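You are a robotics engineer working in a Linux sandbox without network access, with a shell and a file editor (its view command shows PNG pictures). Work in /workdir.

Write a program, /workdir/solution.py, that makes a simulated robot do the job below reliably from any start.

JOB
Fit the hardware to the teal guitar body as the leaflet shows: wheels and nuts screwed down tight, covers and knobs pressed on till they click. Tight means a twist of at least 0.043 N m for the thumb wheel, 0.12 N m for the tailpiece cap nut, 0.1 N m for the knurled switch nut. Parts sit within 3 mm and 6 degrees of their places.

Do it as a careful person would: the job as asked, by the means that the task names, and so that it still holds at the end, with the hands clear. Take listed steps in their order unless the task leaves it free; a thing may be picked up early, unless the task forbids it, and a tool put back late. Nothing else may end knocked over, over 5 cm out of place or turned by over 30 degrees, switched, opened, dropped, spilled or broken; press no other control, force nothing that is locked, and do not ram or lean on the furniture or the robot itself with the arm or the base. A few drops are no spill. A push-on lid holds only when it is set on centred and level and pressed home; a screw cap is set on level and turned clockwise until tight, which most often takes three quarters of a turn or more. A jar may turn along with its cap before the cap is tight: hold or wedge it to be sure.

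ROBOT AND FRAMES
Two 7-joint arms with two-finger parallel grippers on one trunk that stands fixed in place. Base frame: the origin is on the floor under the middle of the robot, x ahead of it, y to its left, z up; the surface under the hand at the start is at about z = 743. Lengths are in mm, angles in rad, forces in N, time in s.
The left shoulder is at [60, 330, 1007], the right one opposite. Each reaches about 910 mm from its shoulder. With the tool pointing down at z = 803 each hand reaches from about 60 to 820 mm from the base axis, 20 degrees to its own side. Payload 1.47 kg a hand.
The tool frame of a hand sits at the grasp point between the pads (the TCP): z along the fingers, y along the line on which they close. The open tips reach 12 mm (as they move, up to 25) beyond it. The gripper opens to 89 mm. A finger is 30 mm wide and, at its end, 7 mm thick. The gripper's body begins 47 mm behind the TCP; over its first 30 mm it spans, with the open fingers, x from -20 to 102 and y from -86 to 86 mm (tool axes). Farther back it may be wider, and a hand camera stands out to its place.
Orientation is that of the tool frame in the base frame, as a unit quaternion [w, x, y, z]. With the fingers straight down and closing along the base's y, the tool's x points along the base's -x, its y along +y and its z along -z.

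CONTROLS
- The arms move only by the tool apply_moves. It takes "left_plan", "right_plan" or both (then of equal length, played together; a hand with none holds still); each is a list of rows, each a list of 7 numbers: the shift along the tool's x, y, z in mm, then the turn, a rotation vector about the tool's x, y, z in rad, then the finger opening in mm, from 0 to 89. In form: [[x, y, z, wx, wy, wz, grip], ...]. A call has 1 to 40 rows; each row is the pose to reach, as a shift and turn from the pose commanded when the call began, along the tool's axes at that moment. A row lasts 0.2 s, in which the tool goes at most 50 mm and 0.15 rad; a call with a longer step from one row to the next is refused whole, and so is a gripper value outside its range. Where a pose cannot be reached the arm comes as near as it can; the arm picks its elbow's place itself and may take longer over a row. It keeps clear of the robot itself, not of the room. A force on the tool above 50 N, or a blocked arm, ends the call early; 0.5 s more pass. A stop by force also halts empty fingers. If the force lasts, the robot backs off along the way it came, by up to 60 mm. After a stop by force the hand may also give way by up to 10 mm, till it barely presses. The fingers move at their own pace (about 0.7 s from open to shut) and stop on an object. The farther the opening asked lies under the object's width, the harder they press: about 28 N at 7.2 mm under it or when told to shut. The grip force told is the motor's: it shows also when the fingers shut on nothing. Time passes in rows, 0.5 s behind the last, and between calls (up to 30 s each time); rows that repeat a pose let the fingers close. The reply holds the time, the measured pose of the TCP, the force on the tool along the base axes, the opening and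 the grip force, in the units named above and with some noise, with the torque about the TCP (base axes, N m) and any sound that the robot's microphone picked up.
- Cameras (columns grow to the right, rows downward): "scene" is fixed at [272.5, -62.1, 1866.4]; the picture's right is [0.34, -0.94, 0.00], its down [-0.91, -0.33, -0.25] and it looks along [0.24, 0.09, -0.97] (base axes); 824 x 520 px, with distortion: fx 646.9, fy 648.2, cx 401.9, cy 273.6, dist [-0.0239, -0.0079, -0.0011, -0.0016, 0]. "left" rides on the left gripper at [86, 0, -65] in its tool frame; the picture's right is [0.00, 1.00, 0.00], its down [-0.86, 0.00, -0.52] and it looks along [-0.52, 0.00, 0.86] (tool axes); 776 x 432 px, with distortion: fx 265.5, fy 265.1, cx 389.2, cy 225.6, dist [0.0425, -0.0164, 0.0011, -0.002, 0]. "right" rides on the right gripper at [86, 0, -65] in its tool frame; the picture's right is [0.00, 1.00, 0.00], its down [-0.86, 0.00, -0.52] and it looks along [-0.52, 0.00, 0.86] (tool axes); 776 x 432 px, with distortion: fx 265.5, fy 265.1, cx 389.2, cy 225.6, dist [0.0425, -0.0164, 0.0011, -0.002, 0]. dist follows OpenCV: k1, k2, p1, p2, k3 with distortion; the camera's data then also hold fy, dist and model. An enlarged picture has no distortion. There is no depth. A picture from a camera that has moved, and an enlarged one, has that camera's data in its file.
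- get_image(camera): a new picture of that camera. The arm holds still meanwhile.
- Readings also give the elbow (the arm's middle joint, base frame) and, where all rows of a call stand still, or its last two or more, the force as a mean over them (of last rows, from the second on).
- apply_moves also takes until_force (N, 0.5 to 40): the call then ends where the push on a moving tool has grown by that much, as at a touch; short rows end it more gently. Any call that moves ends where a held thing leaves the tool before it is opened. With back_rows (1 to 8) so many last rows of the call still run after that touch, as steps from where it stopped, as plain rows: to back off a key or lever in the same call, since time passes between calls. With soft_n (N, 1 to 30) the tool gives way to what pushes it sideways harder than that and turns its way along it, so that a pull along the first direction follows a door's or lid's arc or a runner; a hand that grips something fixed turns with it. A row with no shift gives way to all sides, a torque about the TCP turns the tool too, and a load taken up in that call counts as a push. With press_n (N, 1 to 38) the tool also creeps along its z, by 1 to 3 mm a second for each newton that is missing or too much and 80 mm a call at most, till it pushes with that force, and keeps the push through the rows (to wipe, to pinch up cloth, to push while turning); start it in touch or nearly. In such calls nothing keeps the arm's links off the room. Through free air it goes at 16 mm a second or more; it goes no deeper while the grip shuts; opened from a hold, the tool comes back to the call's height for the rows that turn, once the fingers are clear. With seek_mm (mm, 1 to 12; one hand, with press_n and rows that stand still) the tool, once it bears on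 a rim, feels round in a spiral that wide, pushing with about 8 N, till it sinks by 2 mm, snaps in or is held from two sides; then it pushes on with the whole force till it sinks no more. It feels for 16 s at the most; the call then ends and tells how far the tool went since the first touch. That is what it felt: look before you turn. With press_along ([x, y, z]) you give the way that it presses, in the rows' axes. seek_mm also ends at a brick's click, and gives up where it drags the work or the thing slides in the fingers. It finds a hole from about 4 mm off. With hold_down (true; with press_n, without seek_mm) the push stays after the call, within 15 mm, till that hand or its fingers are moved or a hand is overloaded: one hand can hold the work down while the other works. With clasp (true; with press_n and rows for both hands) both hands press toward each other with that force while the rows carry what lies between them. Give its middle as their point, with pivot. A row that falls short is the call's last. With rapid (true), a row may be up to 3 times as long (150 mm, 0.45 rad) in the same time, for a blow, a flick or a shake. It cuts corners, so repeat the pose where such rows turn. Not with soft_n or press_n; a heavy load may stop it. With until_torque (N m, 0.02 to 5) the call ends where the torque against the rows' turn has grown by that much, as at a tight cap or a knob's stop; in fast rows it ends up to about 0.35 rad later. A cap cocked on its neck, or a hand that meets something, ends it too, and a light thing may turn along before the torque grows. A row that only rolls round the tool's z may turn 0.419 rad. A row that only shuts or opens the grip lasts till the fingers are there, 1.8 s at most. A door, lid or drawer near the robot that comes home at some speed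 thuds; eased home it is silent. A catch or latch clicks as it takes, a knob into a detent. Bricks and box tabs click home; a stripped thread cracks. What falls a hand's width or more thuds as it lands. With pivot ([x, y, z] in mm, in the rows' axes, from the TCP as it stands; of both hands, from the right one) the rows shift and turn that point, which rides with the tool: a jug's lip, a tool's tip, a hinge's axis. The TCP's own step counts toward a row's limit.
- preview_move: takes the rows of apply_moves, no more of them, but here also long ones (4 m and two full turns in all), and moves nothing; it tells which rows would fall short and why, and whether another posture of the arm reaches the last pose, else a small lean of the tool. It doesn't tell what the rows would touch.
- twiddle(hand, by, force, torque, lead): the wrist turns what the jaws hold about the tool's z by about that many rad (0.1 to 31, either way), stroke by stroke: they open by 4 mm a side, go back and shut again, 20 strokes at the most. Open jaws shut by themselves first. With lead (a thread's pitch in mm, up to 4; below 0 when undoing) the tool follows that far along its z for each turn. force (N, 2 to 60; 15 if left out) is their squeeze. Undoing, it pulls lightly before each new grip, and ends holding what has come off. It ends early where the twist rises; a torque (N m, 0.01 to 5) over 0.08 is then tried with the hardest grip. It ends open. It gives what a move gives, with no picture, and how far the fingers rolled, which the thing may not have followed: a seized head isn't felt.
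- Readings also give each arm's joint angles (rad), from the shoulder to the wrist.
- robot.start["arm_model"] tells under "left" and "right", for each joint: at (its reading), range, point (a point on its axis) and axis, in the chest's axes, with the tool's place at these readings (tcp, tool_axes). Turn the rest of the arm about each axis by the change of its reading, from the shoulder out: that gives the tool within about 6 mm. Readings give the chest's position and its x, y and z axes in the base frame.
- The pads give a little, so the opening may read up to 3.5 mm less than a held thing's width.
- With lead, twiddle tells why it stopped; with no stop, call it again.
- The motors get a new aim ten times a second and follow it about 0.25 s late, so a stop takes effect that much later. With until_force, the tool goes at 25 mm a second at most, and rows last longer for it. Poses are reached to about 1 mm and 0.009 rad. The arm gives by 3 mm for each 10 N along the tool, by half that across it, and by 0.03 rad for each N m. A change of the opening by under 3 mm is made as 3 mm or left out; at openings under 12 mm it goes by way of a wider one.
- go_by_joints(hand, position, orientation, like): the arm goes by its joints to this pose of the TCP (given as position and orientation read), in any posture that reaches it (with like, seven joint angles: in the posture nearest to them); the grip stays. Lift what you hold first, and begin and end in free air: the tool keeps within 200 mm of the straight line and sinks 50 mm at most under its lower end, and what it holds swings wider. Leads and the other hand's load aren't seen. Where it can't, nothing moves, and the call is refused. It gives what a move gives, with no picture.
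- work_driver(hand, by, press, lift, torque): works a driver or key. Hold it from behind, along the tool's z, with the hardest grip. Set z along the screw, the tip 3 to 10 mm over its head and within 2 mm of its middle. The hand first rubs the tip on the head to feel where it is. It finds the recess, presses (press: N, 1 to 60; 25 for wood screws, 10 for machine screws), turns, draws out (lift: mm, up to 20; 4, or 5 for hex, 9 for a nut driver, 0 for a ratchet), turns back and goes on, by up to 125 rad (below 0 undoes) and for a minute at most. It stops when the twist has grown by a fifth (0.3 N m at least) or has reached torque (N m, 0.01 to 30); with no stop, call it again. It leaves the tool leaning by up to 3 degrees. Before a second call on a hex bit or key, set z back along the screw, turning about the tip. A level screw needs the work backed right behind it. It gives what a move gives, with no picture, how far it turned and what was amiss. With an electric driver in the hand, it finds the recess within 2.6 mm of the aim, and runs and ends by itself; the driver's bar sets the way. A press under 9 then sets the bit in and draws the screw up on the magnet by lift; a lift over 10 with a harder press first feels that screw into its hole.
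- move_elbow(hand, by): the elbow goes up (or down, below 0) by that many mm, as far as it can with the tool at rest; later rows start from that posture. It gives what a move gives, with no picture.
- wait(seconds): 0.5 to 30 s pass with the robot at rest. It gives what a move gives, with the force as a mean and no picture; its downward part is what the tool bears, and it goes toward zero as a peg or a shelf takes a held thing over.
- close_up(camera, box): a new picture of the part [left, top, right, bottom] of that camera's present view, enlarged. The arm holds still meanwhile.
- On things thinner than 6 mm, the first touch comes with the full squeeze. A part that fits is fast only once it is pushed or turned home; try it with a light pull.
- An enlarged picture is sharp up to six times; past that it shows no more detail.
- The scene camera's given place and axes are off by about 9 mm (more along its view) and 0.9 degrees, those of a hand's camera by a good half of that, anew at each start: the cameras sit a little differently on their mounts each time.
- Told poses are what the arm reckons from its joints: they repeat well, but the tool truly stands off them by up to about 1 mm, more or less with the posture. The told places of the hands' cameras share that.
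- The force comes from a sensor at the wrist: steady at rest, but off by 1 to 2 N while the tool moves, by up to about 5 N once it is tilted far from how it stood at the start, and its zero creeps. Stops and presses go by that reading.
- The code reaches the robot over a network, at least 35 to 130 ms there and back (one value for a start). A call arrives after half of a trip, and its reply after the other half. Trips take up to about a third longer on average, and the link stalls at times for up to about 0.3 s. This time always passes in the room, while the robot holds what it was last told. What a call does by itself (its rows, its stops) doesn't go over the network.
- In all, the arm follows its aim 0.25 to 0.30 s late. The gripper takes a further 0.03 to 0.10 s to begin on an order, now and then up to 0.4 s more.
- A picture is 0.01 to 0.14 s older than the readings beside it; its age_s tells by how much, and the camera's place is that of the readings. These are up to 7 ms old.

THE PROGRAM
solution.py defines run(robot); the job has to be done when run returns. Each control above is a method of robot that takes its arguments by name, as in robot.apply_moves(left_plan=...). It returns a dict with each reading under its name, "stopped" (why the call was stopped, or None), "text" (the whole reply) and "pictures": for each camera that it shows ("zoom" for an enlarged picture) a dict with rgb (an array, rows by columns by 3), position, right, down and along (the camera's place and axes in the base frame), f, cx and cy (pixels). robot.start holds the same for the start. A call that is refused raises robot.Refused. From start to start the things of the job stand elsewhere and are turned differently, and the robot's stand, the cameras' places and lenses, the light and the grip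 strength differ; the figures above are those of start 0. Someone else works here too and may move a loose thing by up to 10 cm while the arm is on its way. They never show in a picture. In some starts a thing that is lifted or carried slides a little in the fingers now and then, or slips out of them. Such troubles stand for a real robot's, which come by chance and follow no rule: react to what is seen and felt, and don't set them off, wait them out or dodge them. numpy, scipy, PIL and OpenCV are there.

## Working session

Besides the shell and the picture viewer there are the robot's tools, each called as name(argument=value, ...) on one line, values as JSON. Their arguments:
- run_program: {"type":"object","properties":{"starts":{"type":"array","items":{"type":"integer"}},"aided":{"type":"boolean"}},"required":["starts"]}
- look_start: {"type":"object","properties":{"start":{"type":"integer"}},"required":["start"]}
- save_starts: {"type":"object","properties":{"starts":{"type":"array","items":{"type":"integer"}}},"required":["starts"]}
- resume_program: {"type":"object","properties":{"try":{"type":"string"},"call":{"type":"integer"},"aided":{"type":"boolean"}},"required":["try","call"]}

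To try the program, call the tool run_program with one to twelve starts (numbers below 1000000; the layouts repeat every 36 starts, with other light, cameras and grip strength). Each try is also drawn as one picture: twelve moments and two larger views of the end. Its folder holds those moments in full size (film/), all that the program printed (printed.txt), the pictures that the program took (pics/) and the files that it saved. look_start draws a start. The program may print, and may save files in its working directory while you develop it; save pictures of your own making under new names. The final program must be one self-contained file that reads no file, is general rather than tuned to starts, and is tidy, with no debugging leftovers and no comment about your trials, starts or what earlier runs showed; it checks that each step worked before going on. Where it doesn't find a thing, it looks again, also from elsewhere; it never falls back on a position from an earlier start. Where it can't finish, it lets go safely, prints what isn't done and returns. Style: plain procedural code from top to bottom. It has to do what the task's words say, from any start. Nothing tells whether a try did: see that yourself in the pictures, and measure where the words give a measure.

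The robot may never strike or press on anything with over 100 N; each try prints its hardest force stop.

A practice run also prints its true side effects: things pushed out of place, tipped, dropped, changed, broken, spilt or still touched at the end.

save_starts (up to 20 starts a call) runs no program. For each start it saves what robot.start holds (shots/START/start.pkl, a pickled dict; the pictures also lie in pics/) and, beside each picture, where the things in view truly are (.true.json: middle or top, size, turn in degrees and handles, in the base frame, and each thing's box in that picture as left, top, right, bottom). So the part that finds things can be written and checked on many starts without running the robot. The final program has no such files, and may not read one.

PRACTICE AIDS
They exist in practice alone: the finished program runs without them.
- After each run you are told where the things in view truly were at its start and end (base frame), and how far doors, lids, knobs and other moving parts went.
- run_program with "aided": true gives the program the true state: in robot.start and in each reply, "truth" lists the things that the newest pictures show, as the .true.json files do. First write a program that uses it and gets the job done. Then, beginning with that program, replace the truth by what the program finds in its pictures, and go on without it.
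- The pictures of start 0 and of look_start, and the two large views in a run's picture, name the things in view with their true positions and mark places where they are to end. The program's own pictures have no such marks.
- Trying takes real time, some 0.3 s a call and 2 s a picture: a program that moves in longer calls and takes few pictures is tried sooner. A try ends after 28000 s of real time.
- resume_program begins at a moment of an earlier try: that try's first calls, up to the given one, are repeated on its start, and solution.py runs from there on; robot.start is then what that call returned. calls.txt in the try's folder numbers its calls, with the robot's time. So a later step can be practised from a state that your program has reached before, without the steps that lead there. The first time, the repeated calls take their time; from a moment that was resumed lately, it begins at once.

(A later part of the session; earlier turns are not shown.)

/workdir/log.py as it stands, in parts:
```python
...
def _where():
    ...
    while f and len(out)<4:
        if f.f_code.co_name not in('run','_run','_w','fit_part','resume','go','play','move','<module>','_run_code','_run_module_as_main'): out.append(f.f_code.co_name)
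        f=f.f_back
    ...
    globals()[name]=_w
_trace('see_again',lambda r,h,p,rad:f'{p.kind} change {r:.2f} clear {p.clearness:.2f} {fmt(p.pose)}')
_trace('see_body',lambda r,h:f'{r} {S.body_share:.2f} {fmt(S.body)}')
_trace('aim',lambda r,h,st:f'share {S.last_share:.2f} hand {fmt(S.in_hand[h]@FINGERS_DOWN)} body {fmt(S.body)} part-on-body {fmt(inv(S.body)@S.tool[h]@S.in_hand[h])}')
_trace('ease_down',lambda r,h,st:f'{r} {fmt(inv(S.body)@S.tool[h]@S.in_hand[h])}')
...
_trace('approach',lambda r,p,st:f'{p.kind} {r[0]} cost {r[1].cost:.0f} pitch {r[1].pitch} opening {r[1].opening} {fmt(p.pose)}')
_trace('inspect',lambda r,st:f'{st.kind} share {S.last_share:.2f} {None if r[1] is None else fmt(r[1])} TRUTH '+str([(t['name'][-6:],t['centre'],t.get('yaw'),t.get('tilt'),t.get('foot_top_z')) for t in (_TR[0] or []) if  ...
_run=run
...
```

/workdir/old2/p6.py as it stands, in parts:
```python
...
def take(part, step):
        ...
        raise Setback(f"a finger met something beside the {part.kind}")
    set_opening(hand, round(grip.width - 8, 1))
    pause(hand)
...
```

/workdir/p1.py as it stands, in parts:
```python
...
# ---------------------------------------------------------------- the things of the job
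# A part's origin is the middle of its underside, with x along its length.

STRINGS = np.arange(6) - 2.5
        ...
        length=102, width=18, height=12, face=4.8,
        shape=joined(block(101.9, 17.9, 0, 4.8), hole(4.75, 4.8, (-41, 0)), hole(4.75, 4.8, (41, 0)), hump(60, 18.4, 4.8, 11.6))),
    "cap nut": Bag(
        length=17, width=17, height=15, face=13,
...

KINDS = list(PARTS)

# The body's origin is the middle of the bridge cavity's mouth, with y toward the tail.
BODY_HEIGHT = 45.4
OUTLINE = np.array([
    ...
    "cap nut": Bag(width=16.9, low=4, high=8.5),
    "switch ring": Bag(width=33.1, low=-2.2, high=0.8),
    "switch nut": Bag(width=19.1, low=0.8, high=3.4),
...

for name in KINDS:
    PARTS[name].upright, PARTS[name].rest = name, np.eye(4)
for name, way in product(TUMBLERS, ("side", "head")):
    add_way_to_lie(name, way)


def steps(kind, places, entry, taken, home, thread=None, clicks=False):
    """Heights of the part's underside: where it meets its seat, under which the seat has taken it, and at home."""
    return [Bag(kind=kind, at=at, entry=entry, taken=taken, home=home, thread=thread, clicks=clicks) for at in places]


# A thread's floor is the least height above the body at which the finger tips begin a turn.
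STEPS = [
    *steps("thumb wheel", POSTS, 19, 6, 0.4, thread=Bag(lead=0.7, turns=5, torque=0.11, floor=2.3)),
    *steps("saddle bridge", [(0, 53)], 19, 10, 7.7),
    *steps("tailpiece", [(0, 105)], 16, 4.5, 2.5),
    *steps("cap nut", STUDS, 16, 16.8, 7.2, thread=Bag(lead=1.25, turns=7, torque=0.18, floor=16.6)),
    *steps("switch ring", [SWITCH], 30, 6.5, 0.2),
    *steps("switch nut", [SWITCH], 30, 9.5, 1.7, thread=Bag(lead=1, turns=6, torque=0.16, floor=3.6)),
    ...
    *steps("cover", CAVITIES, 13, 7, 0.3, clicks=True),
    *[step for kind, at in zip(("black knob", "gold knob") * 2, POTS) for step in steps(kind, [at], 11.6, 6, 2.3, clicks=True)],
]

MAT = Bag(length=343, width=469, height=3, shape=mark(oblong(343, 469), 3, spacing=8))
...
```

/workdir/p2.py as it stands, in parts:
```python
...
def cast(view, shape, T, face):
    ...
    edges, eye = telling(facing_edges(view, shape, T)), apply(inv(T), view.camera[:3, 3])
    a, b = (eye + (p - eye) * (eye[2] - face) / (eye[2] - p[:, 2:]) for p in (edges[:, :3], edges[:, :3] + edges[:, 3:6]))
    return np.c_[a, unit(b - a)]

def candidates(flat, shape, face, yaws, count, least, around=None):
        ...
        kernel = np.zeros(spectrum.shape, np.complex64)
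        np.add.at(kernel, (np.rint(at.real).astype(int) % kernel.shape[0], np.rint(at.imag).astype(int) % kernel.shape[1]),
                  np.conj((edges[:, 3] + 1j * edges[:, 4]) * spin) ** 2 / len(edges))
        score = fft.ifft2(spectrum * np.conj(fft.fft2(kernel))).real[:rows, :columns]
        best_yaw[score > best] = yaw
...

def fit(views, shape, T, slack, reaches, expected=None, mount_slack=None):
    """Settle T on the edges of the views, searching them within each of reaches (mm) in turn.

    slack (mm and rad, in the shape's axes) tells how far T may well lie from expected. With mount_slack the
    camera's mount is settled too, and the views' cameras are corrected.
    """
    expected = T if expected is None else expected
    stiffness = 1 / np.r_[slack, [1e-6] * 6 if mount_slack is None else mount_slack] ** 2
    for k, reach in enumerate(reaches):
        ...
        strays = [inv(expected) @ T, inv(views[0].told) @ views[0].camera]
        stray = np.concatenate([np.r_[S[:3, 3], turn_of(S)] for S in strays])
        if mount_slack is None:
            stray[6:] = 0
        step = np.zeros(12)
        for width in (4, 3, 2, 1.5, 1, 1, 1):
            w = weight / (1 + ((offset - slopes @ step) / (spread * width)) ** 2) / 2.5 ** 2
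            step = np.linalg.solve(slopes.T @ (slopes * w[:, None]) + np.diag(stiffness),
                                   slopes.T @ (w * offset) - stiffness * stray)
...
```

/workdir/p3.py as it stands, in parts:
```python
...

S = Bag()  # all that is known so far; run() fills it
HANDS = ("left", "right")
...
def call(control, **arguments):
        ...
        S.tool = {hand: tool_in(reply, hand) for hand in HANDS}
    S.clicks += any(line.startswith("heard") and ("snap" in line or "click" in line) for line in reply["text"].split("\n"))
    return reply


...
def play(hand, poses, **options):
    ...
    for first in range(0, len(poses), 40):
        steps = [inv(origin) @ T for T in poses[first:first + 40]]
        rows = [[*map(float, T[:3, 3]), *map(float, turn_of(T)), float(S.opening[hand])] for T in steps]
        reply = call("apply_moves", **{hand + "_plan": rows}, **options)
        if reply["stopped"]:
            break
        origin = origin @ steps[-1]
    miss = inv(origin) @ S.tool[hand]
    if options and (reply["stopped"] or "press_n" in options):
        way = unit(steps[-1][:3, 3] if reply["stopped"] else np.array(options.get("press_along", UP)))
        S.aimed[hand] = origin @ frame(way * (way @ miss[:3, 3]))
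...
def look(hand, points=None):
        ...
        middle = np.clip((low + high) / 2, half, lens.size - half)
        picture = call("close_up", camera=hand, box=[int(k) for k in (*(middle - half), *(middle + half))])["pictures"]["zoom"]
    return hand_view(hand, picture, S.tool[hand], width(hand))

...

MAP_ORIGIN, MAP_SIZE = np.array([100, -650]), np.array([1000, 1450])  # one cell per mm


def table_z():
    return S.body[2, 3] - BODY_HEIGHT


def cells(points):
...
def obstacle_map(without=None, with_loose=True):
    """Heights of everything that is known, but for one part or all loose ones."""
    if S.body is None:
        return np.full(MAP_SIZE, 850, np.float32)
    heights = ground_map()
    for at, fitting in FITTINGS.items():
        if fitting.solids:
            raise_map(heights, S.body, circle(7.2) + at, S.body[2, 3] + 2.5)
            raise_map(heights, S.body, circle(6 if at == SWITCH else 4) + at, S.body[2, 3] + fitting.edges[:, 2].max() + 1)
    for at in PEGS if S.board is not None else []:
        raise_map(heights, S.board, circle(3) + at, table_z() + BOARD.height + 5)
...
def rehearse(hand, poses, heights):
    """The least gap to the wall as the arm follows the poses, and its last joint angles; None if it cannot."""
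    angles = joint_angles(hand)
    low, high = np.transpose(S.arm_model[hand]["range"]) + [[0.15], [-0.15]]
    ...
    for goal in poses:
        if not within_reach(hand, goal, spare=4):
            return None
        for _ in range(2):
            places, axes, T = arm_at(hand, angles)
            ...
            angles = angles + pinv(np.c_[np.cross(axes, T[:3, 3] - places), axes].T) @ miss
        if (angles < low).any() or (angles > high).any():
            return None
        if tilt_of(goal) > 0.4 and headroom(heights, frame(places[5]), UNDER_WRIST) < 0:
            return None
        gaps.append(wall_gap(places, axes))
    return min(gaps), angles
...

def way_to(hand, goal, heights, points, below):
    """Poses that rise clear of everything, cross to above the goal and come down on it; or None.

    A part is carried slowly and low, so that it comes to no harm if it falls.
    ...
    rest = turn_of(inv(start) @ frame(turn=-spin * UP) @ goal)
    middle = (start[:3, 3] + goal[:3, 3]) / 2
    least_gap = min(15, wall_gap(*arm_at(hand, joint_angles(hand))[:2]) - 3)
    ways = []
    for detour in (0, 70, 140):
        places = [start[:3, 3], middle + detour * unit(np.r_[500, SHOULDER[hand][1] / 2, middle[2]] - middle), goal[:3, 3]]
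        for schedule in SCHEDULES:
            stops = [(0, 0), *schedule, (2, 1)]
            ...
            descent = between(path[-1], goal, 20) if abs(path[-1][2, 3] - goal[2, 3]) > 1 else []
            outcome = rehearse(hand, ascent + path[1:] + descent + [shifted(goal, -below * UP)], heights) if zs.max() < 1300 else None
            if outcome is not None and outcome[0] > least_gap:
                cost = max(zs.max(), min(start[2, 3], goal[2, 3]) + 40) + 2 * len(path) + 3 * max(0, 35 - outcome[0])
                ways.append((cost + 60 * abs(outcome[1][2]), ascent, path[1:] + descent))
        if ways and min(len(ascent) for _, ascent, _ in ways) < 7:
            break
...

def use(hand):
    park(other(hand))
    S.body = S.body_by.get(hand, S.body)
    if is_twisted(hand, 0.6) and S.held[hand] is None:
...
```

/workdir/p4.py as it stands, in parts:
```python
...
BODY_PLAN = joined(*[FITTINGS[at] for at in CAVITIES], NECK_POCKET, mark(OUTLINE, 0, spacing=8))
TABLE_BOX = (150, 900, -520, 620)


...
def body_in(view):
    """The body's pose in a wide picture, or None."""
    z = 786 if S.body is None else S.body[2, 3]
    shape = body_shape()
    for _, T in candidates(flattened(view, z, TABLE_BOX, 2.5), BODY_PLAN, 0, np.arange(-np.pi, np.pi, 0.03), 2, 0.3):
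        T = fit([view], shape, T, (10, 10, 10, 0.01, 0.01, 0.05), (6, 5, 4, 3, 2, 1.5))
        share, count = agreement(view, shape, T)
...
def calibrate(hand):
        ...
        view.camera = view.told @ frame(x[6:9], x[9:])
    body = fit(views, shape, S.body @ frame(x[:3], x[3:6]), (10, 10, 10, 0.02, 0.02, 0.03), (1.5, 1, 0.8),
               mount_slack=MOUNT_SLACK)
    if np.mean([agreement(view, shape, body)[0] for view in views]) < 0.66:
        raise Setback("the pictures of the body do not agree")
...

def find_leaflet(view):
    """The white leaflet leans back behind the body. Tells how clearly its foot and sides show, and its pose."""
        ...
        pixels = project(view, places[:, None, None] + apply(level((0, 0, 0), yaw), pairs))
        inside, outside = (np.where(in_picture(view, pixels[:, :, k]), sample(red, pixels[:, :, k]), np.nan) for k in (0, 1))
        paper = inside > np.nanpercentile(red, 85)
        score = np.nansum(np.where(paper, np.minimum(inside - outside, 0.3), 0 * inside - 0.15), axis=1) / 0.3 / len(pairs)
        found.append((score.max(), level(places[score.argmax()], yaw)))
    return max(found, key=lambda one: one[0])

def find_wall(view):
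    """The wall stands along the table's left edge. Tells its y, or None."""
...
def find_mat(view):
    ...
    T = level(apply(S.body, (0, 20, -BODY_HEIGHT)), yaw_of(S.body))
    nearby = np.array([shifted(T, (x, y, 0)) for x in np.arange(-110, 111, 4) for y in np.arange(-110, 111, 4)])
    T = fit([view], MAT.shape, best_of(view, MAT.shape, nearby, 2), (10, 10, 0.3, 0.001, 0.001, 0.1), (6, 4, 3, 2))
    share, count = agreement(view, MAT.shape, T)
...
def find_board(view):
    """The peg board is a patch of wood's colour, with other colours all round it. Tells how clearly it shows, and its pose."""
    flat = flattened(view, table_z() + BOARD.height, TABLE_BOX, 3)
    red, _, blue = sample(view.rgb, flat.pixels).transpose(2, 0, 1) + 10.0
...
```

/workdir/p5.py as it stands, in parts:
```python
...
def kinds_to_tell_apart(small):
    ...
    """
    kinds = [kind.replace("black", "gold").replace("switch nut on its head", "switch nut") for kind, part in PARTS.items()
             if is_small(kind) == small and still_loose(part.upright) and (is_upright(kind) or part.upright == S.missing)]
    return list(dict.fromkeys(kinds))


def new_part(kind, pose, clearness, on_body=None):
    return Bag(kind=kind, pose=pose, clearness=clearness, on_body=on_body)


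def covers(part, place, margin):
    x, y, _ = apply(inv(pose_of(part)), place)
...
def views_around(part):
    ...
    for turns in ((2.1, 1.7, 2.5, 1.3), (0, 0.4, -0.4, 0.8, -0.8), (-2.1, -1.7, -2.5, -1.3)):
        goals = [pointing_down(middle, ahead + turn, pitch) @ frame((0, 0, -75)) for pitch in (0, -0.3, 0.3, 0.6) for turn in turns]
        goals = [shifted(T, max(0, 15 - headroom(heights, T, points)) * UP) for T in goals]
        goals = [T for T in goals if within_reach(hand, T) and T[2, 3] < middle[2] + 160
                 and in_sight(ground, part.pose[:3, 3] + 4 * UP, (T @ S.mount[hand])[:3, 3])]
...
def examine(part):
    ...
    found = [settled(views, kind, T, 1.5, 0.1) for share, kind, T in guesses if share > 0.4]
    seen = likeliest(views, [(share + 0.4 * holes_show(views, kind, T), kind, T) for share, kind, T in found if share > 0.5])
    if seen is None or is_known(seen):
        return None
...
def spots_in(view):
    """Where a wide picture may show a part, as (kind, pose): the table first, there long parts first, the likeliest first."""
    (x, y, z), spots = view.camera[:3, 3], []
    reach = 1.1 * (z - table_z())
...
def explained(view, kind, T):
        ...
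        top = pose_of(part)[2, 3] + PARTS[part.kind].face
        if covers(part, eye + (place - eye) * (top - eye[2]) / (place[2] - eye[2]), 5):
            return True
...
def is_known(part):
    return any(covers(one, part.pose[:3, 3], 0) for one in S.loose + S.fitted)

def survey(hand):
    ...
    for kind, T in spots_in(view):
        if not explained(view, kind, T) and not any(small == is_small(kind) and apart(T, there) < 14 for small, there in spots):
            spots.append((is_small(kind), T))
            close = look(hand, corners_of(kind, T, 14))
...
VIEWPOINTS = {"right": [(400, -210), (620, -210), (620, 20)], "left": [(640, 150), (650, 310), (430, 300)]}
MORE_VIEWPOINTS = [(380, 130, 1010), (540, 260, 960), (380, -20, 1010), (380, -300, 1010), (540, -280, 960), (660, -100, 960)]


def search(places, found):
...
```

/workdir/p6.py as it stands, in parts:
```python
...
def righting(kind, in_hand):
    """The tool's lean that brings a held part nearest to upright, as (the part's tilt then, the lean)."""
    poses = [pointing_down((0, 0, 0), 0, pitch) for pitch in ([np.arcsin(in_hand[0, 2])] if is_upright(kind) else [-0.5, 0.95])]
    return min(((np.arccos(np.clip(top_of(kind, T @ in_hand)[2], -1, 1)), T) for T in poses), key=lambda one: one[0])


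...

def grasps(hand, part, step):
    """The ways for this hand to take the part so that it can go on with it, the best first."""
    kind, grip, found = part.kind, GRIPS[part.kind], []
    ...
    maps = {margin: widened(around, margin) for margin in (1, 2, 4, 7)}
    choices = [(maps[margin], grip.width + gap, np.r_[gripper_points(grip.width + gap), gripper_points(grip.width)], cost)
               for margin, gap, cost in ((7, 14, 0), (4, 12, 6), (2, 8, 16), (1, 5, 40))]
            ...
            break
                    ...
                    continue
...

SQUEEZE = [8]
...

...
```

```bash
cd /workdir && cat > ed11.py <<'E'
from ed2 import edit
edit('p1.py',[
('''        shape=joined(block(101.9, 17.9, 0, 4.8), hole(4.75, 4.8, (-41, 0)), hole(4.75, 4.8, (41, 0)), hump(60, 18.4, 4.8, 11.6))),''',
'''        shape=joined(block(101.9, 17.9, 0, 4.8), hole(4.75, 4.8, (-41, 0)), hole(4.75, 4.8, (41, 0)),
                     hump(60, 18.4, 4.8, 11.6))),'''),
('''    "switch ring": Bag(width=33.1, low=-2.2, high=0.8),''','''    "switch ring": Bag(width=33.1, low=-3.2, high=1.2),'''),
('''    *steps("switch ring", [SWITCH], 30, 6.5, 0.2),''','''    *steps("switch ring", [SWITCH], 30, 7.5, 0.2),'''),
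('''    *[step for kind, at in zip(("black knob", "gold knob") * 2, POTS) for step in steps(kind, [at], 11.6, 6, 2.3, clicks=True)],
''','''    *[step for kind, at in zip(("black knob", "gold knob") * 2, POTS)
      for step in steps(kind, [at], 11.6, 6, 2.3, clicks=True)],
'''),
('''    """Heights of the part's underside: where it meets its seat, under which the seat has taken it, and at home."""
    return [Bag(kind=kind, at=at, entry=entry, taken=taken, home=home, thread=thread, clicks=clicks) for at in places]


# A thread's floor is the least height above the body at which the finger tips begin a turn.
''','''    return [Bag(kind=kind, at=at, entry=entry, taken=taken, home=home, thread=thread, clicks=clicks) for at in places]


# The leaflet's steps. Three heights of the part's underside above the body go with each: where the part meets its
# seat, under which the seat has taken it, and at home. A thread's floor is the least height at which the finger tips
# begin a turn; its torque leaves a margin over what counts as tight.
'''),
('''for name in KINDS:
    PARTS[name].upright, PARTS[name].rest = name, np.eye(4)
for name, way in product(TUMBLERS, ("side", "head")):
    add_way_to_lie(name, way)
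''','''for name in KINDS:
    PARTS[name].upright, PARTS[name].rest = name, np.eye(4)
for name, side in product(TUMBLERS, ("side", "head")):
    add_way_to_lie(name, side)
'''),
('''# A part's origin is the middle of its underside, with x along its length.
''','''# A part's origin is the middle of its underside, with x along its length. Its face is the height at which most of
# its telling edges lie.
'''),
('''}

KINDS = list(PARTS)
''','''}
KINDS = list(PARTS)
'''),
])
edit('p2.py',[
('''    a, b = (eye + (p - eye) * (eye[2] - face) / (eye[2] - p[:, 2:]) for p in (edges[:, :3], edges[:, :3] + edges[:, 3:6]))
''','''    ends = edges[:, :3], edges[:, :3] + edges[:, 3:6]
    a, b = (eye + (end - eye) * (eye[2] - face) / (eye[2] - end[:, 2:]) for end in ends)
'''),
('''        np.add.at(kernel, (np.rint(at.real).astype(int) % kernel.shape[0], np.rint(at.imag).astype(int) % kernel.shape[1]),
                  np.conj((edges[:, 3] + 1j * edges[:, 4]) * spin) ** 2 / len(edges))
''','''        index = np.rint(np.c_[at.real, at.imag]).astype(int) % kernel.shape
        np.add.at(kernel, tuple(index.T), np.conj((edges[:, 3] + 1j * edges[:, 4]) * spin) ** 2 / len(edges))
'''),
('''        stray = np.concatenate([np.r_[S[:3, 3], turn_of(S)] for S in strays])
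''','''        stray = np.concatenate([np.r_[one[:3, 3], turn_of(one)] for one in strays])
'''),
('''        for width in (4, 3, 2, 1.5, 1, 1, 1):
            w = weight / (1 + ((offset - slopes @ step) / (spread * width)) ** 2) / 2.5 ** 2
''','''        for leniency in (4, 3, 2, 1.5, 1, 1, 1):
            w = weight / (1 + ((offset - slopes @ step) / (spread * leniency)) ** 2) / 2.5 ** 2
'''),
])
edit('p3.py',[
('''    S.clicks += any(line.startswith("heard") and ("snap" in line or "click" in line) for line in reply["text"].split("\\n"))
''','''    sounds = [line for line in reply["text"].split("\\n") if line.startswith("heard")]
    S.clicks += any("snap" in line or "click" in line for line in sounds)
'''),
('''        picture = call("close_up", camera=hand, box=[int(k) for k in (*(middle - half), *(middle + half))])["pictures"]["zoom"]
''','''        box = [int(k) for k in (*(middle - half), *(middle + half))]
        picture = call("close_up", camera=hand, box=box)["pictures"]["zoom"]
'''),
('''            raise_map(heights, S.body, circle(7.2) + at, S.body[2, 3] + 2.5)
            raise_map(heights, S.body, circle(6 if at == SWITCH else 4) + at, S.body[2, 3] + fitting.edges[:, 2].max() + 1)
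''','''            for radius, height in ((7.2, 2.5), (6 if at == SWITCH else 4, fitting.edges[:, 2].max() + 1)):
                raise_map(heights, S.body, circle(radius) + at, S.body[2, 3] + height)
'''),
('''        places = [start[:3, 3], middle + detour * unit(np.r_[500, SHOULDER[hand][1] / 2, middle[2]] - middle), goal[:3, 3]]
''','''        places = [start[:3, 3], middle + detour * inward, goal[:3, 3]]
'''),
('''    middle = (start[:3, 3] + goal[:3, 3]) / 2
''','''    middle = (start[:3, 3] + goal[:3, 3]) / 2
    inward = unit(np.r_[500, SHOULDER[hand][1] / 2, middle[2]] - middle)
'''),
('''            outcome = rehearse(hand, ascent + path[1:] + descent + [shifted(goal, -below * UP)], heights) if zs.max() < 1300 else None
            if outcome is not None and outcome[0] > least_gap:
                cost = max(zs.max(), min(start[2, 3], goal[2, 3]) + 40) + 2 * len(path) + 3 * max(0, 35 - outcome[0])
                ways.append((cost + 60 * abs(outcome[1][2]), ascent, path[1:] + descent))
''','''            gap, angles = rehearse(hand, ascent + path[1:] + descent + [shifted(goal, -below * UP)], heights)
            if gap > least_gap and zs.max() < 1300:
                cost = max(zs.max(), min(start[2, 3], goal[2, 3]) + 40) + 2 * len(path) + 3 * max(0, 35 - gap)
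                ways.append((cost + 60 * abs(angles[2]), ascent, path[1:] + descent))
'''),
('''    """The least gap to the wall as the arm follows the poses, and its last joint angles; None if it cannot."""
''','''    """The least gap to the wall as the arm follows the poses (-inf if it cannot), and its last joint angles."""
'''),
('''        if not within_reach(hand, goal, spare=4):
            return None
''','''        if not within_reach(hand, goal, spare=4):
            return -np.inf, angles
'''),
('''        if (angles < low).any() or (angles > high).any():
            return None
        if tilt_of(goal) > 0.4 and headroom(heights, frame(places[5]), UNDER_WRIST) < 0:
            return None
''','''        wrist_hits = tilt_of(goal) > 0.4 and headroom(heights, frame(places[5]), UNDER_WRIST) < 0
        if wrist_hits or (angles < low).any() or (angles > high).any():
            return -np.inf, angles
'''),
('''        steps = [inv(origin) @ T for T in poses[first:first + 40]]
        rows = [[*map(float, T[:3, 3]), *map(float, turn_of(T)), float(S.opening[hand])] for T in steps]
''','''        moves = [inv(origin) @ T for T in poses[first:first + 40]]
        rows = [[*map(float, T[:3, 3]), *map(float, turn_of(T)), float(S.opening[hand])] for T in moves]
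'''),
('origin = origin @ steps[-1]','origin = origin @ moves[-1]'),
('way = unit(steps[-1][:3, 3]','way = unit(moves[-1][:3, 3]'),
('''S = Bag()  # all that is known so far; run() fills it''','''S = Bag()  # all that is known so far; begin() sets it up'''),
('''def way_to(hand, goal, heights, points, below):
    """Poses that rise clear of everything, cross to above the goal and come down on it; or None.
''','''def way_to(hand, goal, heights, points, below):
    """Poses that rise clear of everything, and poses that cross to above the goal and come down on it; or None.
'''),
('''def use(hand):
''','''def use(hand):
    """Make way for this hand, and take the body to be where its arm reckons it."""
'''),
('''    if S.body is None:
        return np.full(MAP_SIZE, 850, np.float32)
''','''    if S.body is None:
        return np.full(MAP_SIZE, ROUGH_TABLE_Z + 110, np.float32)
'''),
('''MAP_ORIGIN, MAP_SIZE = np.array([100, -650]), np.array([1000, 1450])  # one cell per mm


def table_z():
    return S.body[2, 3] - BODY_HEIGHT
''','''MAP_ORIGIN, MAP_SIZE = np.array([100, -650]), np.array([1000, 1450])  # one cell per mm
ROUGH_TABLE_Z = 741


def table_z():
    return ROUGH_TABLE_Z if S.body is None else S.body[2, 3] - BODY_HEIGHT
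'''),
])
edit('p4.py',[
('''    z = 786 if S.body is None else S.body[2, 3]
    shape = body_shape()
    for _, T in candidates(flattened(view, z, TABLE_BOX, 2.5), BODY_PLAN, 0, np.arange(-np.pi, np.pi, 0.03), 2, 0.3):
''','''    shape, flat = body_shape(), flattened(view, table_z() + BODY_HEIGHT, TABLE_BOX, 2.5)
    for _, T in candidates(flat, BODY_PLAN, 0, np.arange(-np.pi, np.pi, 0.03), 2, 0.3):
'''),
('''    found = []
    for z in (0, -7, 7, -14, 14):
        nearby = np.array([shifted(S.body, (x, y, z)) for x in np.arange(-24, 25, 1.5) for y in np.arange(-24, 25, 1.5)])
        T = fit([view], shape, best_of(view, shape, nearby, 4), (10, 10, 10, 0.02, 0.02, 0.03), (4, 4, 3, 3, 2, 1.5, 1))
''','''    found = []
    for z in (0, -7, 7, -14, 14):
        nearby = np.array([shifted(S.body, (x, y, z)) for x, y in product(np.arange(-24, 25, 1.5), repeat=2)])
        T = fit([view], shape, best_of(view, shape, nearby, 4), BODY_SLACK, (4, 4, 3, 3, 2, 1.5, 1))
'''),
('''TABLE_BOX = (150, 900, -520, 620)
''','''BODY_SLACK = (10, 10, 10, 0.02, 0.02, 0.03)
TABLE_BOX = (150, 900, -520, 620)
'''),
('''    body = fit(views, shape, S.body @ frame(x[:3], x[3:6]), (10, 10, 10, 0.02, 0.02, 0.03), (1.5, 1, 0.8),
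               mount_slack=MOUNT_SLACK)
''','''    body = fit(views, shape, S.body @ frame(x[:3], x[3:6]), BODY_SLACK, (1.5, 1, 0.8), MOUNT_SLACK)
'''),
('''        inside, outside = (np.where(in_picture(view, pixels[:, :, k]), sample(red, pixels[:, :, k]), np.nan) for k in (0, 1))
        paper = inside > np.nanpercentile(red, 85)
        score = np.nansum(np.where(paper, np.minimum(inside - outside, 0.3), 0 * inside - 0.15), axis=1) / 0.3 / len(pairs)
''','''        inside, outside = (np.where(in_picture(view, at), sample(red, at), np.nan) for at in np.moveaxis(pixels, 2, 0))
        not_paper = inside <= np.nanpercentile(red, 85)
        score = np.nansum(np.where(not_paper, -0.5, np.minimum((inside - outside) / 0.3, 1)), axis=1) / len(pairs)
'''),
('''    nearby = np.array([shifted(T, (x, y, 0)) for x in np.arange(-110, 111, 4) for y in np.arange(-110, 111, 4)])
''','''    nearby = np.array([shifted(T, (x, y, 0)) for x, y in product(np.arange(-110, 111, 4), repeat=2)])
'''),
('''    """The peg board is a patch of wood's colour, with other colours all round it. Tells how clearly it shows, and its pose."""
''','''    """The peg board is a patch of wood's colour among other colours. Tells how clearly it shows, and its pose."""
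'''),
])
edit('p2.py',[
('''def fit(views, shape, T, slack, reaches, expected=None, mount_slack=None):''','''def fit(views, shape, T, slack, reaches, mount_slack=None):'''),
('''    slack (mm and rad, in the shape's axes) tells how far T may well lie from expected. With mount_slack the
    camera's mount is settled too, and the views' cameras are corrected.
    """
    expected = T if expected is None else expected
''','''    slack (mm and rad, in the shape's axes) tells how far off T may well be. With mount_slack the camera's mount
    is settled too, and the views' cameras are corrected.
    """
    expected = T
'''),
])
edit('p5.py',[
('''    kinds = [kind.replace("black", "gold").replace("switch nut on its head", "switch nut") for kind, part in PARTS.items()
             if is_small(kind) == small and still_loose(part.upright) and (is_upright(kind) or part.upright == S.missing)]
    return list(dict.fromkeys(kinds))
''','''    kinds = [kind for kind, part in PARTS.items() if is_small(kind) == small and still_loose(part.upright)
             and (is_upright(kind) or part.upright == S.missing)]
    alike = [kind.replace("black", "gold").replace("switch nut on its head", "switch nut") for kind in kinds]
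    return list(dict.fromkeys(alike))
'''),
('''        goals = [pointing_down(middle, ahead + turn, pitch) @ frame((0, 0, -75)) for pitch in (0, -0.3, 0.3, 0.6) for turn in turns]
''','''        goals = [pointing_down(middle, ahead + turn, pitch) @ frame((0, 0, -75))
                 for pitch, turn in product((0, -0.3, 0.3, 0.6), turns)]
'''),
('''    seen = likeliest(views, [(share + 0.4 * holes_show(views, kind, T), kind, T) for share, kind, T in found if share > 0.5])
''','''    found = [(share + 0.4 * holes_show(views, kind, T), kind, T) for share, kind, T in found if share > 0.5]
    seen = likeliest(views, found)
'''),
('''    """Where a wide picture may show a part, as (kind, pose): the table first, there long parts first, the likeliest first."""
''','''    """Where a wide picture may show a part, as (kind, pose): table before body, long before small, then by score."""
'''),
('''        if not explained(view, kind, T) and not any(small == is_small(kind) and apart(T, there) < 14 for small, there in spots):
''','''        looked_at = any(small == is_small(kind) and apart(T, there) < 14 for small, there in spots)
        if not looked_at and not explained(view, kind, T):
'''),
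('''MORE_VIEWPOINTS = [(380, 130, 1010), (540, 260, 960), (380, -20, 1010), (380, -300, 1010), (540, -280, 960), (660, -100, 960)]
''','''MORE_VIEWPOINTS = [(380, 130, 1010), (540, 260, 960), (380, -20, 1010),
                   (380, -300, 1010), (540, -280, 960), (660, -100, 960)]
'''),
('''def covers(part, place, margin):''','''def lies_over(part, place, margin):'''),
('''        if covers(part, eye''','''        if lies_over(part, eye'''),
('''    return any(covers(one, part.pose''','''    return any(lies_over(one, part.pose'''),
('''def new_part(kind, pose, clearness, on_body=None):
''','''def new_part(kind, pose, clearness, on_body=None):
    """A loose part has a pose in the base frame, a fitted one on the body."""
'''),
])
edit('p6.py',[
('''    poses = [pointing_down((0, 0, 0), 0, pitch) for pitch in ([np.arcsin(in_hand[0, 2])] if is_upright(kind) else [-0.5, 0.95])]
    return min(((np.arccos(np.clip(top_of(kind, T @ in_hand)[2], -1, 1)), T) for T in poses), key=lambda one: one[0])
''','''    pitches = [np.arcsin(in_hand[0, 2])] if is_upright(kind) else [-0.5, 0.95]
    poses = [pointing_down((0, 0, 0), 0, pitch) for pitch in pitches]
    return min(((np.arccos(np.clip(top_of(kind, T @ in_hand)[2], -1, 1)), T) for T in poses), key=lambda one: one[0])
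'''),
('''    choices = [(maps[margin], grip.width + gap, np.r_[gripper_points(grip.width + gap), gripper_points(grip.width)], cost)
               for margin, gap, cost in ((7, 14, 0), (4, 12, 6), (2, 8, 16), (1, 5, 40))]
    pitches = (0, 0.15, -0.15, 0.3, -0.3, 0.45, -0.45, 0.6, -0.6) + (() if is_upright(kind) else (0.8, 0.95))
    for pitch in RING_PITCHES if is_upright(kind) and is_thin(part) else pitches:
''','''    shut = gripper_points(grip.width)
    choices = [(maps[margin], grip.width + gap, np.r_[gripper_points(grip.width + gap), shut], cost)
               for margin, gap, cost in ((7, 14, 0), (4, 12, 6), (2, 8, 16), (1, 5, 40))]
    for pitch in pitches_for(part):
'''),
('''                    rise = max(0, 0.8 - headroom(heights, tool, points))
                    if rise <= grip.high - grip.low:
                        options.append(Bag(cost=cost + sequel + 400 * abs(roll) + 2 * abs(offset) + tightness + 5 * rise,
                                           turn=turn, pitch=pitch, opening=round(opening + 25 * abs(roll), 1),
                                           tool=grip_pose(kind, turn, pitch, roll, grip.low + rise, offset)))
''','''                    higher = max(0, 0.8 - headroom(heights, tool, points))
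                    if higher <= grip.high - grip.low:
                        options.append(Bag(cost=cost + tightness + 5 * higher, turn=turn, pitch=pitch,
                                           opening=round(opening + 25 * abs(roll), 1),
                                           tool=grip_pose(kind, turn, pitch, roll, grip.low + higher, offset)))
'''),
('''                cost += 100 * (not in_sight(around''','''                cost += sequel + 400 * abs(roll) + 2 * abs(offset)
                cost += 100 * (not in_sight(around'''),
('''def grasps(hand, part, step):
''','''def is_thin(part):
    """Whether the fingers catch the part only with their tips right on the ground."""
    if part.kind == "switch ring":
        return ground_map()[tuple(cells(part.pose[:3, 3]))] > part.pose[2, 3] - 3
    return PARTS[part.kind].face < 7 and not is_upright(part.kind)


def pitches_for(part):
    """How the hand may lean to take the part. Only the corners of the pads reach down to a ring that lies flat."""
    if part.kind == "switch ring" and is_thin(part):
        return 0.8, -0.8
    return (0, 0.15, -0.15, 0.3, -0.3, 0.45, -0.45, 0.6, -0.6) + (() if is_upright(part.kind) else (0.8, 0.95))


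def grasps(hand, part, step):
'''),
('''SQUEEZE = [8]
RING_PITCHES = [0.6, -0.6]


def is_thin(part):
    """Whether the fingers catch the part only with their tips right on the ground."""
    if part.kind == "switch ring":
        return ground_map()[tuple(cells(part.pose[:3, 3]))] > part.pose[2, 3] - 3
    return PARTS[part.kind].face < 7 and not is_upright(part.kind)


''',''),
('grip.width - SQUEEZE[0]','grip.width - 8'),
('''            k = travel(hand, [above(part, grasp, 40) for grasp in options[hand]], options[hand][0].opening + 10, below=50)
''','''            goals = [above(part, grasp, 40) for grasp in options[hand]]
            k = travel(hand, goals, options[hand][0].opening + 10, below=50)
'''),
('''    S.body_share = share
''',''),
('''    S.last_share = share
''',''),
('''    T = fit([view], shape, expected, (2, 0.6, 0.4, 0.01, 0.03, spin), (1.2, 1, 0.8, 0.6, 0.5, 0.4))
''','''    T = fit([view], shape, expected, (2, 0.6, 0.4, 0.01, 0.03, spin), CLOSE_BY)
'''),
('''(3, 0.6, 3, 0.03, 0.1, spin), (1.2, 1, 0.8, 0.6, 0.5, 0.4))''','''(3, 0.6, 3, 0.03, 0.1, spin), CLOSE_BY)'''),
('''# ---------------------------------------------------------------- seating a part

''','''# ---------------------------------------------------------------- seating a part

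CLOSE_BY = (1.2, 1, 0.8, 0.6, 0.5, 0.4)  # reaches for settling on a part whose pose is known to a millimetre


'''),
('''        touched = lower(hand, min(before - step.home + 2, headroom(heights, S.tool[hand], points) - 0.5), force=3.5)
''','''        room = headroom(heights, S.tool[hand], points)
        touched = lower(hand, min(before - step.home + 2, room - 0.5), force=3.5)
'''),
('''step.taken + 2.5 * (step.kind == "switch ring")''','''step.taken + 2 * (step.kind == "switch ring")'''),
('''    seat = S.body @ level((*step.at, 0), yaw_of(inv(S.body) @ S.tool[hand] @ S.in_hand[hand]))
    view = look(hand, np.r_[corners_of(step.kind, S.tool[hand] @ S.in_hand[hand], 5), corners_of(step.kind, seat, 3)])
''','''    held = S.tool[hand] @ S.in_hand[hand]
    seated = S.body @ level((*step.at, 0), yaw_of(inv(S.body) @ held))
    view = look(hand, np.r_[corners_of(step.kind, held, 5), corners_of(step.kind, seated, 3)])
'''),
('''    start, clicks = S.tool[hand], S.clicks
    for force in forces:
        reply = play(hand, [S.aimed[hand]] * 6, press_n=force, press_along=[float(k) for k in -S.aimed[hand][2, :3]])
''','''    start, clicks = S.tool[hand], S.clicks
    for force in forces:
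        reply = play(hand, [S.aimed[hand]] * 6, press_n=force, press_along=(-S.aimed[hand][2, :3]).tolist())
'''),
])
edit('p7.py',[
('''    S.last_share = share
''',''),
('''    for rise in np.arange(0, min(step.entry, step.taken + 6) - step.home + 0.1, 1.5):
        spin = 1e-4 if is_round(step.kind) else 0.02
        T = fit([view], size.shape, seat_pose @ frame(rise * UP), (0.15, 0.15, 2, 0.03, 0.03, spin), (1.2, 1, 0.8, 0.6, 0.5, 0.4))
''','''    for proud in np.arange(0, min(step.entry, step.taken + 6) - step.home + 0.1, 1.5):
        T = fit([view], size.shape, seat_pose @ frame(proud * UP), (0.15, 0.15, 2, 0.03, 0.03, spin), CLOSE_BY)
'''),
('''    view.blockers += carried(body_shape(), S.body).solids
    found = []
''','''    view.blockers += carried(body_shape(), S.body).solids
    found, spin = [], 1e-4 if is_round(step.kind) else 0.02
'''),
])
edit('p9.py',[
('''            S.fitted.append(new_part(step.kind, None, 1, level((*step.at, step.home), np.pi * round(yaw_of(T) / np.pi))))
''','''            on_body = level((*step.at, step.home), np.pi * round(yaw_of(T) / np.pi))
            S.fitted.append(new_part(step.kind, None, 1, on_body))
'''),
('''    S.lost_at, S.searched_in_vain = (550, 200), False
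''','''    S.lost_at, S.searched_in_vain = np.mean(VIEWPOINTS["left"], axis=0), False
'''),
])
E
python ed11.py && grep -n "expected=" p?.py; ./mk && python chk.py; awk 'length>120{print FILENAME":"FNR": "$0}' p?.py
```

```text
unused local telling in samples
unused local met in agreement
unused local outline in corners_of
unused local shares in underside
unused local z0 in gripper_points
unused local ys in gripper_points
unused local rest in way_to
unused local places in way_to
unused local ahead in any_heading
unused local z in body_near
unused local place in calibrate
unused local turn in calibrate
unused local body in misfit
unused local mount in misfit
unused local up in find_leaflet
unused local around in sightings
unused local flat in sightings
unused local spots in likeliest
unused local ground in views_around
unused local heights in views_around
unused local ahead in views_around
unused local points in views_around
unused local ground in spots_in
unused local x in find
unused local y in find
unused local maps in grasps
unused local shut in grasps
unused local z in see_in_hand
unused local axis in catch_thread
unused local place in hand_over
unused globals {'run'}
p6.py:265:     """Correct the body's pose, as this arm reckons it, from a wide picture. Tells whether it lies about where it lay."""
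```

```bash
cd /workdir && cat > ed12.py <<'E'
from ed2 import edit
edit('p1.py',[('low=-3.2, high=1.2','low=-3.2, high=-1.2')])
edit('p6.py',[
('''    """Correct the body's pose, as this arm reckons it, from a wide picture. Tells whether it lies about where it lay."""''',
 '''    """Correct the body's pose, as this arm reckons it, from a wide picture. Tells whether it was found near by."""'''),
('''    shut = gripper_points(grip.width)
''','''    shut, low = gripper_points(grip.width), max(grip.low, 0.5) if is_thin(part) else grip.low
'''),
('grip_pose(kind, turn, pitch, roll, grip.low, offset)','grip_pose(kind, turn, pitch, roll, low, offset)'),
('grip_pose(kind, turn, pitch, roll, grip.low + higher, offset)','grip_pose(kind, turn, pitch, roll, low + higher, offset)'),
])
edit('p9.py',[
('''                if S.body is None or attempt:
                    use(hand)
                    S.body = find_body(hand)
                calibrate(hand)
                break
            except Setback as why:
                print(why)
        else:
            raise Stuck(f"the {hand} camera cannot be calibrated on the guitar body")
        note_surroundings(first_view(hand))
        search([(x, y, 1010) for x, y in VIEWPOINTS[hand]], lambda: False)
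    search(MORE_VIEWPOINTS, all_found)
''','''                if S.body is None or attempt:
                    use(hand)
                    S.body = find_body(hand)
                calibrate(hand)
                note_surroundings(first_view(hand))
                search([(x, y, 1010) for x, y in VIEWPOINTS[hand]], lambda: False)
                if hand == "left":
                    search(MORE_VIEWPOINTS, all_found)
                break
            except Setback as why:
                print(why)
        else:
            raise Stuck(f"the {hand} hand cannot get its bearings on the guitar body")
'''),
])
edit('log.py',[
("_trace('see_again'","_ag=agreement; _SH=[0]\ndef agreement(*a,**k):\n    r=_ag(*a,**k); _SH.append(r[0]); return r\n_look=look\ndef look(*a,**k):\n    _SH[:]=[0]; return _look(*a,**k)\n_trace('see_again'"),
("{S.body_share:.2f}","{max(_SH):.2f}"),
("f'share {S.last_share:.2f} hand","f'share {max(_SH):.2f} hand"),
("share {S.last_share:.2f} {None","share {max(_SH):.2f} {None"),
("'resume','go',","'resume','go','look',"),
])
E
python ed12.py && ./mk log.py && python chk.py | grep undefined; awk 'length>120{print FILENAME":"FNR": "$0}' p?.py
cat > t62.py <<'E'
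# old and new leaflet finder agree? grasps for ring on pedestal / flat
exec(open('ld.py').read())
new=find_leaflet; src=open('old3/p4.py').read(); a=src.index('def find_leaflet'); exec(src[a:src.index('def find_wall')]); old=find_leaflet
for run in ('036_start36','036_start41'):
    L=load(run)
    for n in [n for n in L if 'survey' in L[n]['tag'] and L[n]['tag'].startswith('look<survey')][:3]:
        v,h=get(L,n); A,B=old(v),new(v); print(run,n,round(A[0],3),round(B[0],3),fmt(A[1]),fmt(B[1]))
for run,n in (('036_start41',477),('036_start38',377),('036_start45',383),('036_start43',376),('038_start49',268),('038_start40',242)):
    L=load(run); v,h=get(L,n); part=[q for q in S.loose if q.kind=='switch ring'][0]
    for hand in HANDS:
        S.body=S.body_by[hand]
        g=grasps(hand,part,STEPS[6]); print(run,hand,is_thin(part),[(round(x.cost),x.pitch,round(float(apply(x.tool,(0,0,tip_reach(33.1)))[2]),1)) for x in g[:4]])
E
python t62.py
```

```text
undefined go in run
036_start36 17 0.076 0.076 [695.04, -159.18, 739.47] [0.0, 0.0, -0.3] [695.04, -159.18, 739.47] [0.0, 0.0, -0.3]
036_start36 51 0.708 0.708 [751.04, -89.18, 739.47] [0.0, 0.0, 0.12] [751.04, -89.18, 739.47] [0.0, 0.0, 0.12]
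036_start36 71 0.444 0.444 [755.04, -89.18, 739.47] [0.0, 0.0, 0.1] [755.04, -89.18, 739.47] [0.0, 0.0, 0.1]
036_start41 17 0.077 0.077 [702.12, -159.51, 740.14] [0.0, 0.0, -0.26] [702.12, -159.51, 740.14] [0.0, 0.0, -0.26]
036_start41 52 0.562 0.562 [786.12, -99.51, 740.14] [0.0, 0.0, -0.04] [786.12, -99.51, 740.14] [0.0, 0.0, -0.04]
036_start41 88 0.667 0.667 [786.12, -94.51, 740.14] [0.0, 0.0, -0.06] [786.12, -94.51, 740.14] [0.0, 0.0, -0.06]
036_start41 left False [(45, 0.3, -0.5), (46, 0.3, -0.5), (46, 0.3, -0.5), (47, 0.3, -0.5)]
036_start41 right False [(68, 0.45, 2.7), (68, 0.45, 2.7), (69, 0.45, 2.7), (70, 0.45, 2.7)]
036_start38 left False [(24, 0.15, -2.5), (24, 0.15, -2.5), (25, 0.15, -2.5), (29, -0.15, -2.5)]
036_start38 right False [(4, 0, -3.2), (5, 0, -3.2), (8, 0, -3.2), (8, 0, -3.2)]
036_start45 left False [(1, 0, -3.2), (2, 0, -3.2), (3, 0, -3.2), (5, 0, -3.2)]
036_start45 right False [(91, 0.6, 5.6), (91, 0.6, 5.6), (92, 0.6, 5.6), (92, 0.6, 5.7)]
036_start43 left False [(23, 0.15, -2.5), (24, 0.15, -2.5), (25, 0.15, -2.5), (28, -0.15, -2.5)]
036_start43 right False [(46, 0.3, -0.5), (46, 0.3, -0.5), (47, 0.3, -0.5), (54, 0.3, 0.9)]
038_start49 left True [(120, 0.8, 11.6), (121, 0.8, 11.6), (121, 0.8, 11.6), (122, 0.8, 11.6)]
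038_start49 right True [(121, 0.8, 11.6), (121, 0.8, 11.6), (122, 0.8, 11.6), (122, 0.8, 11.6)]
038_start40 left True [(121, 0.8, 11.6), (121, 0.8, 11.6), (122, 0.8, 11.6), (122, 0.8, 11.6)]
038_start40 right True [(120, 0.8, 11.6), (121, 0.8, 11.6), (121, 0.8, 11.6), (122, 0.8, 11.6)]
```

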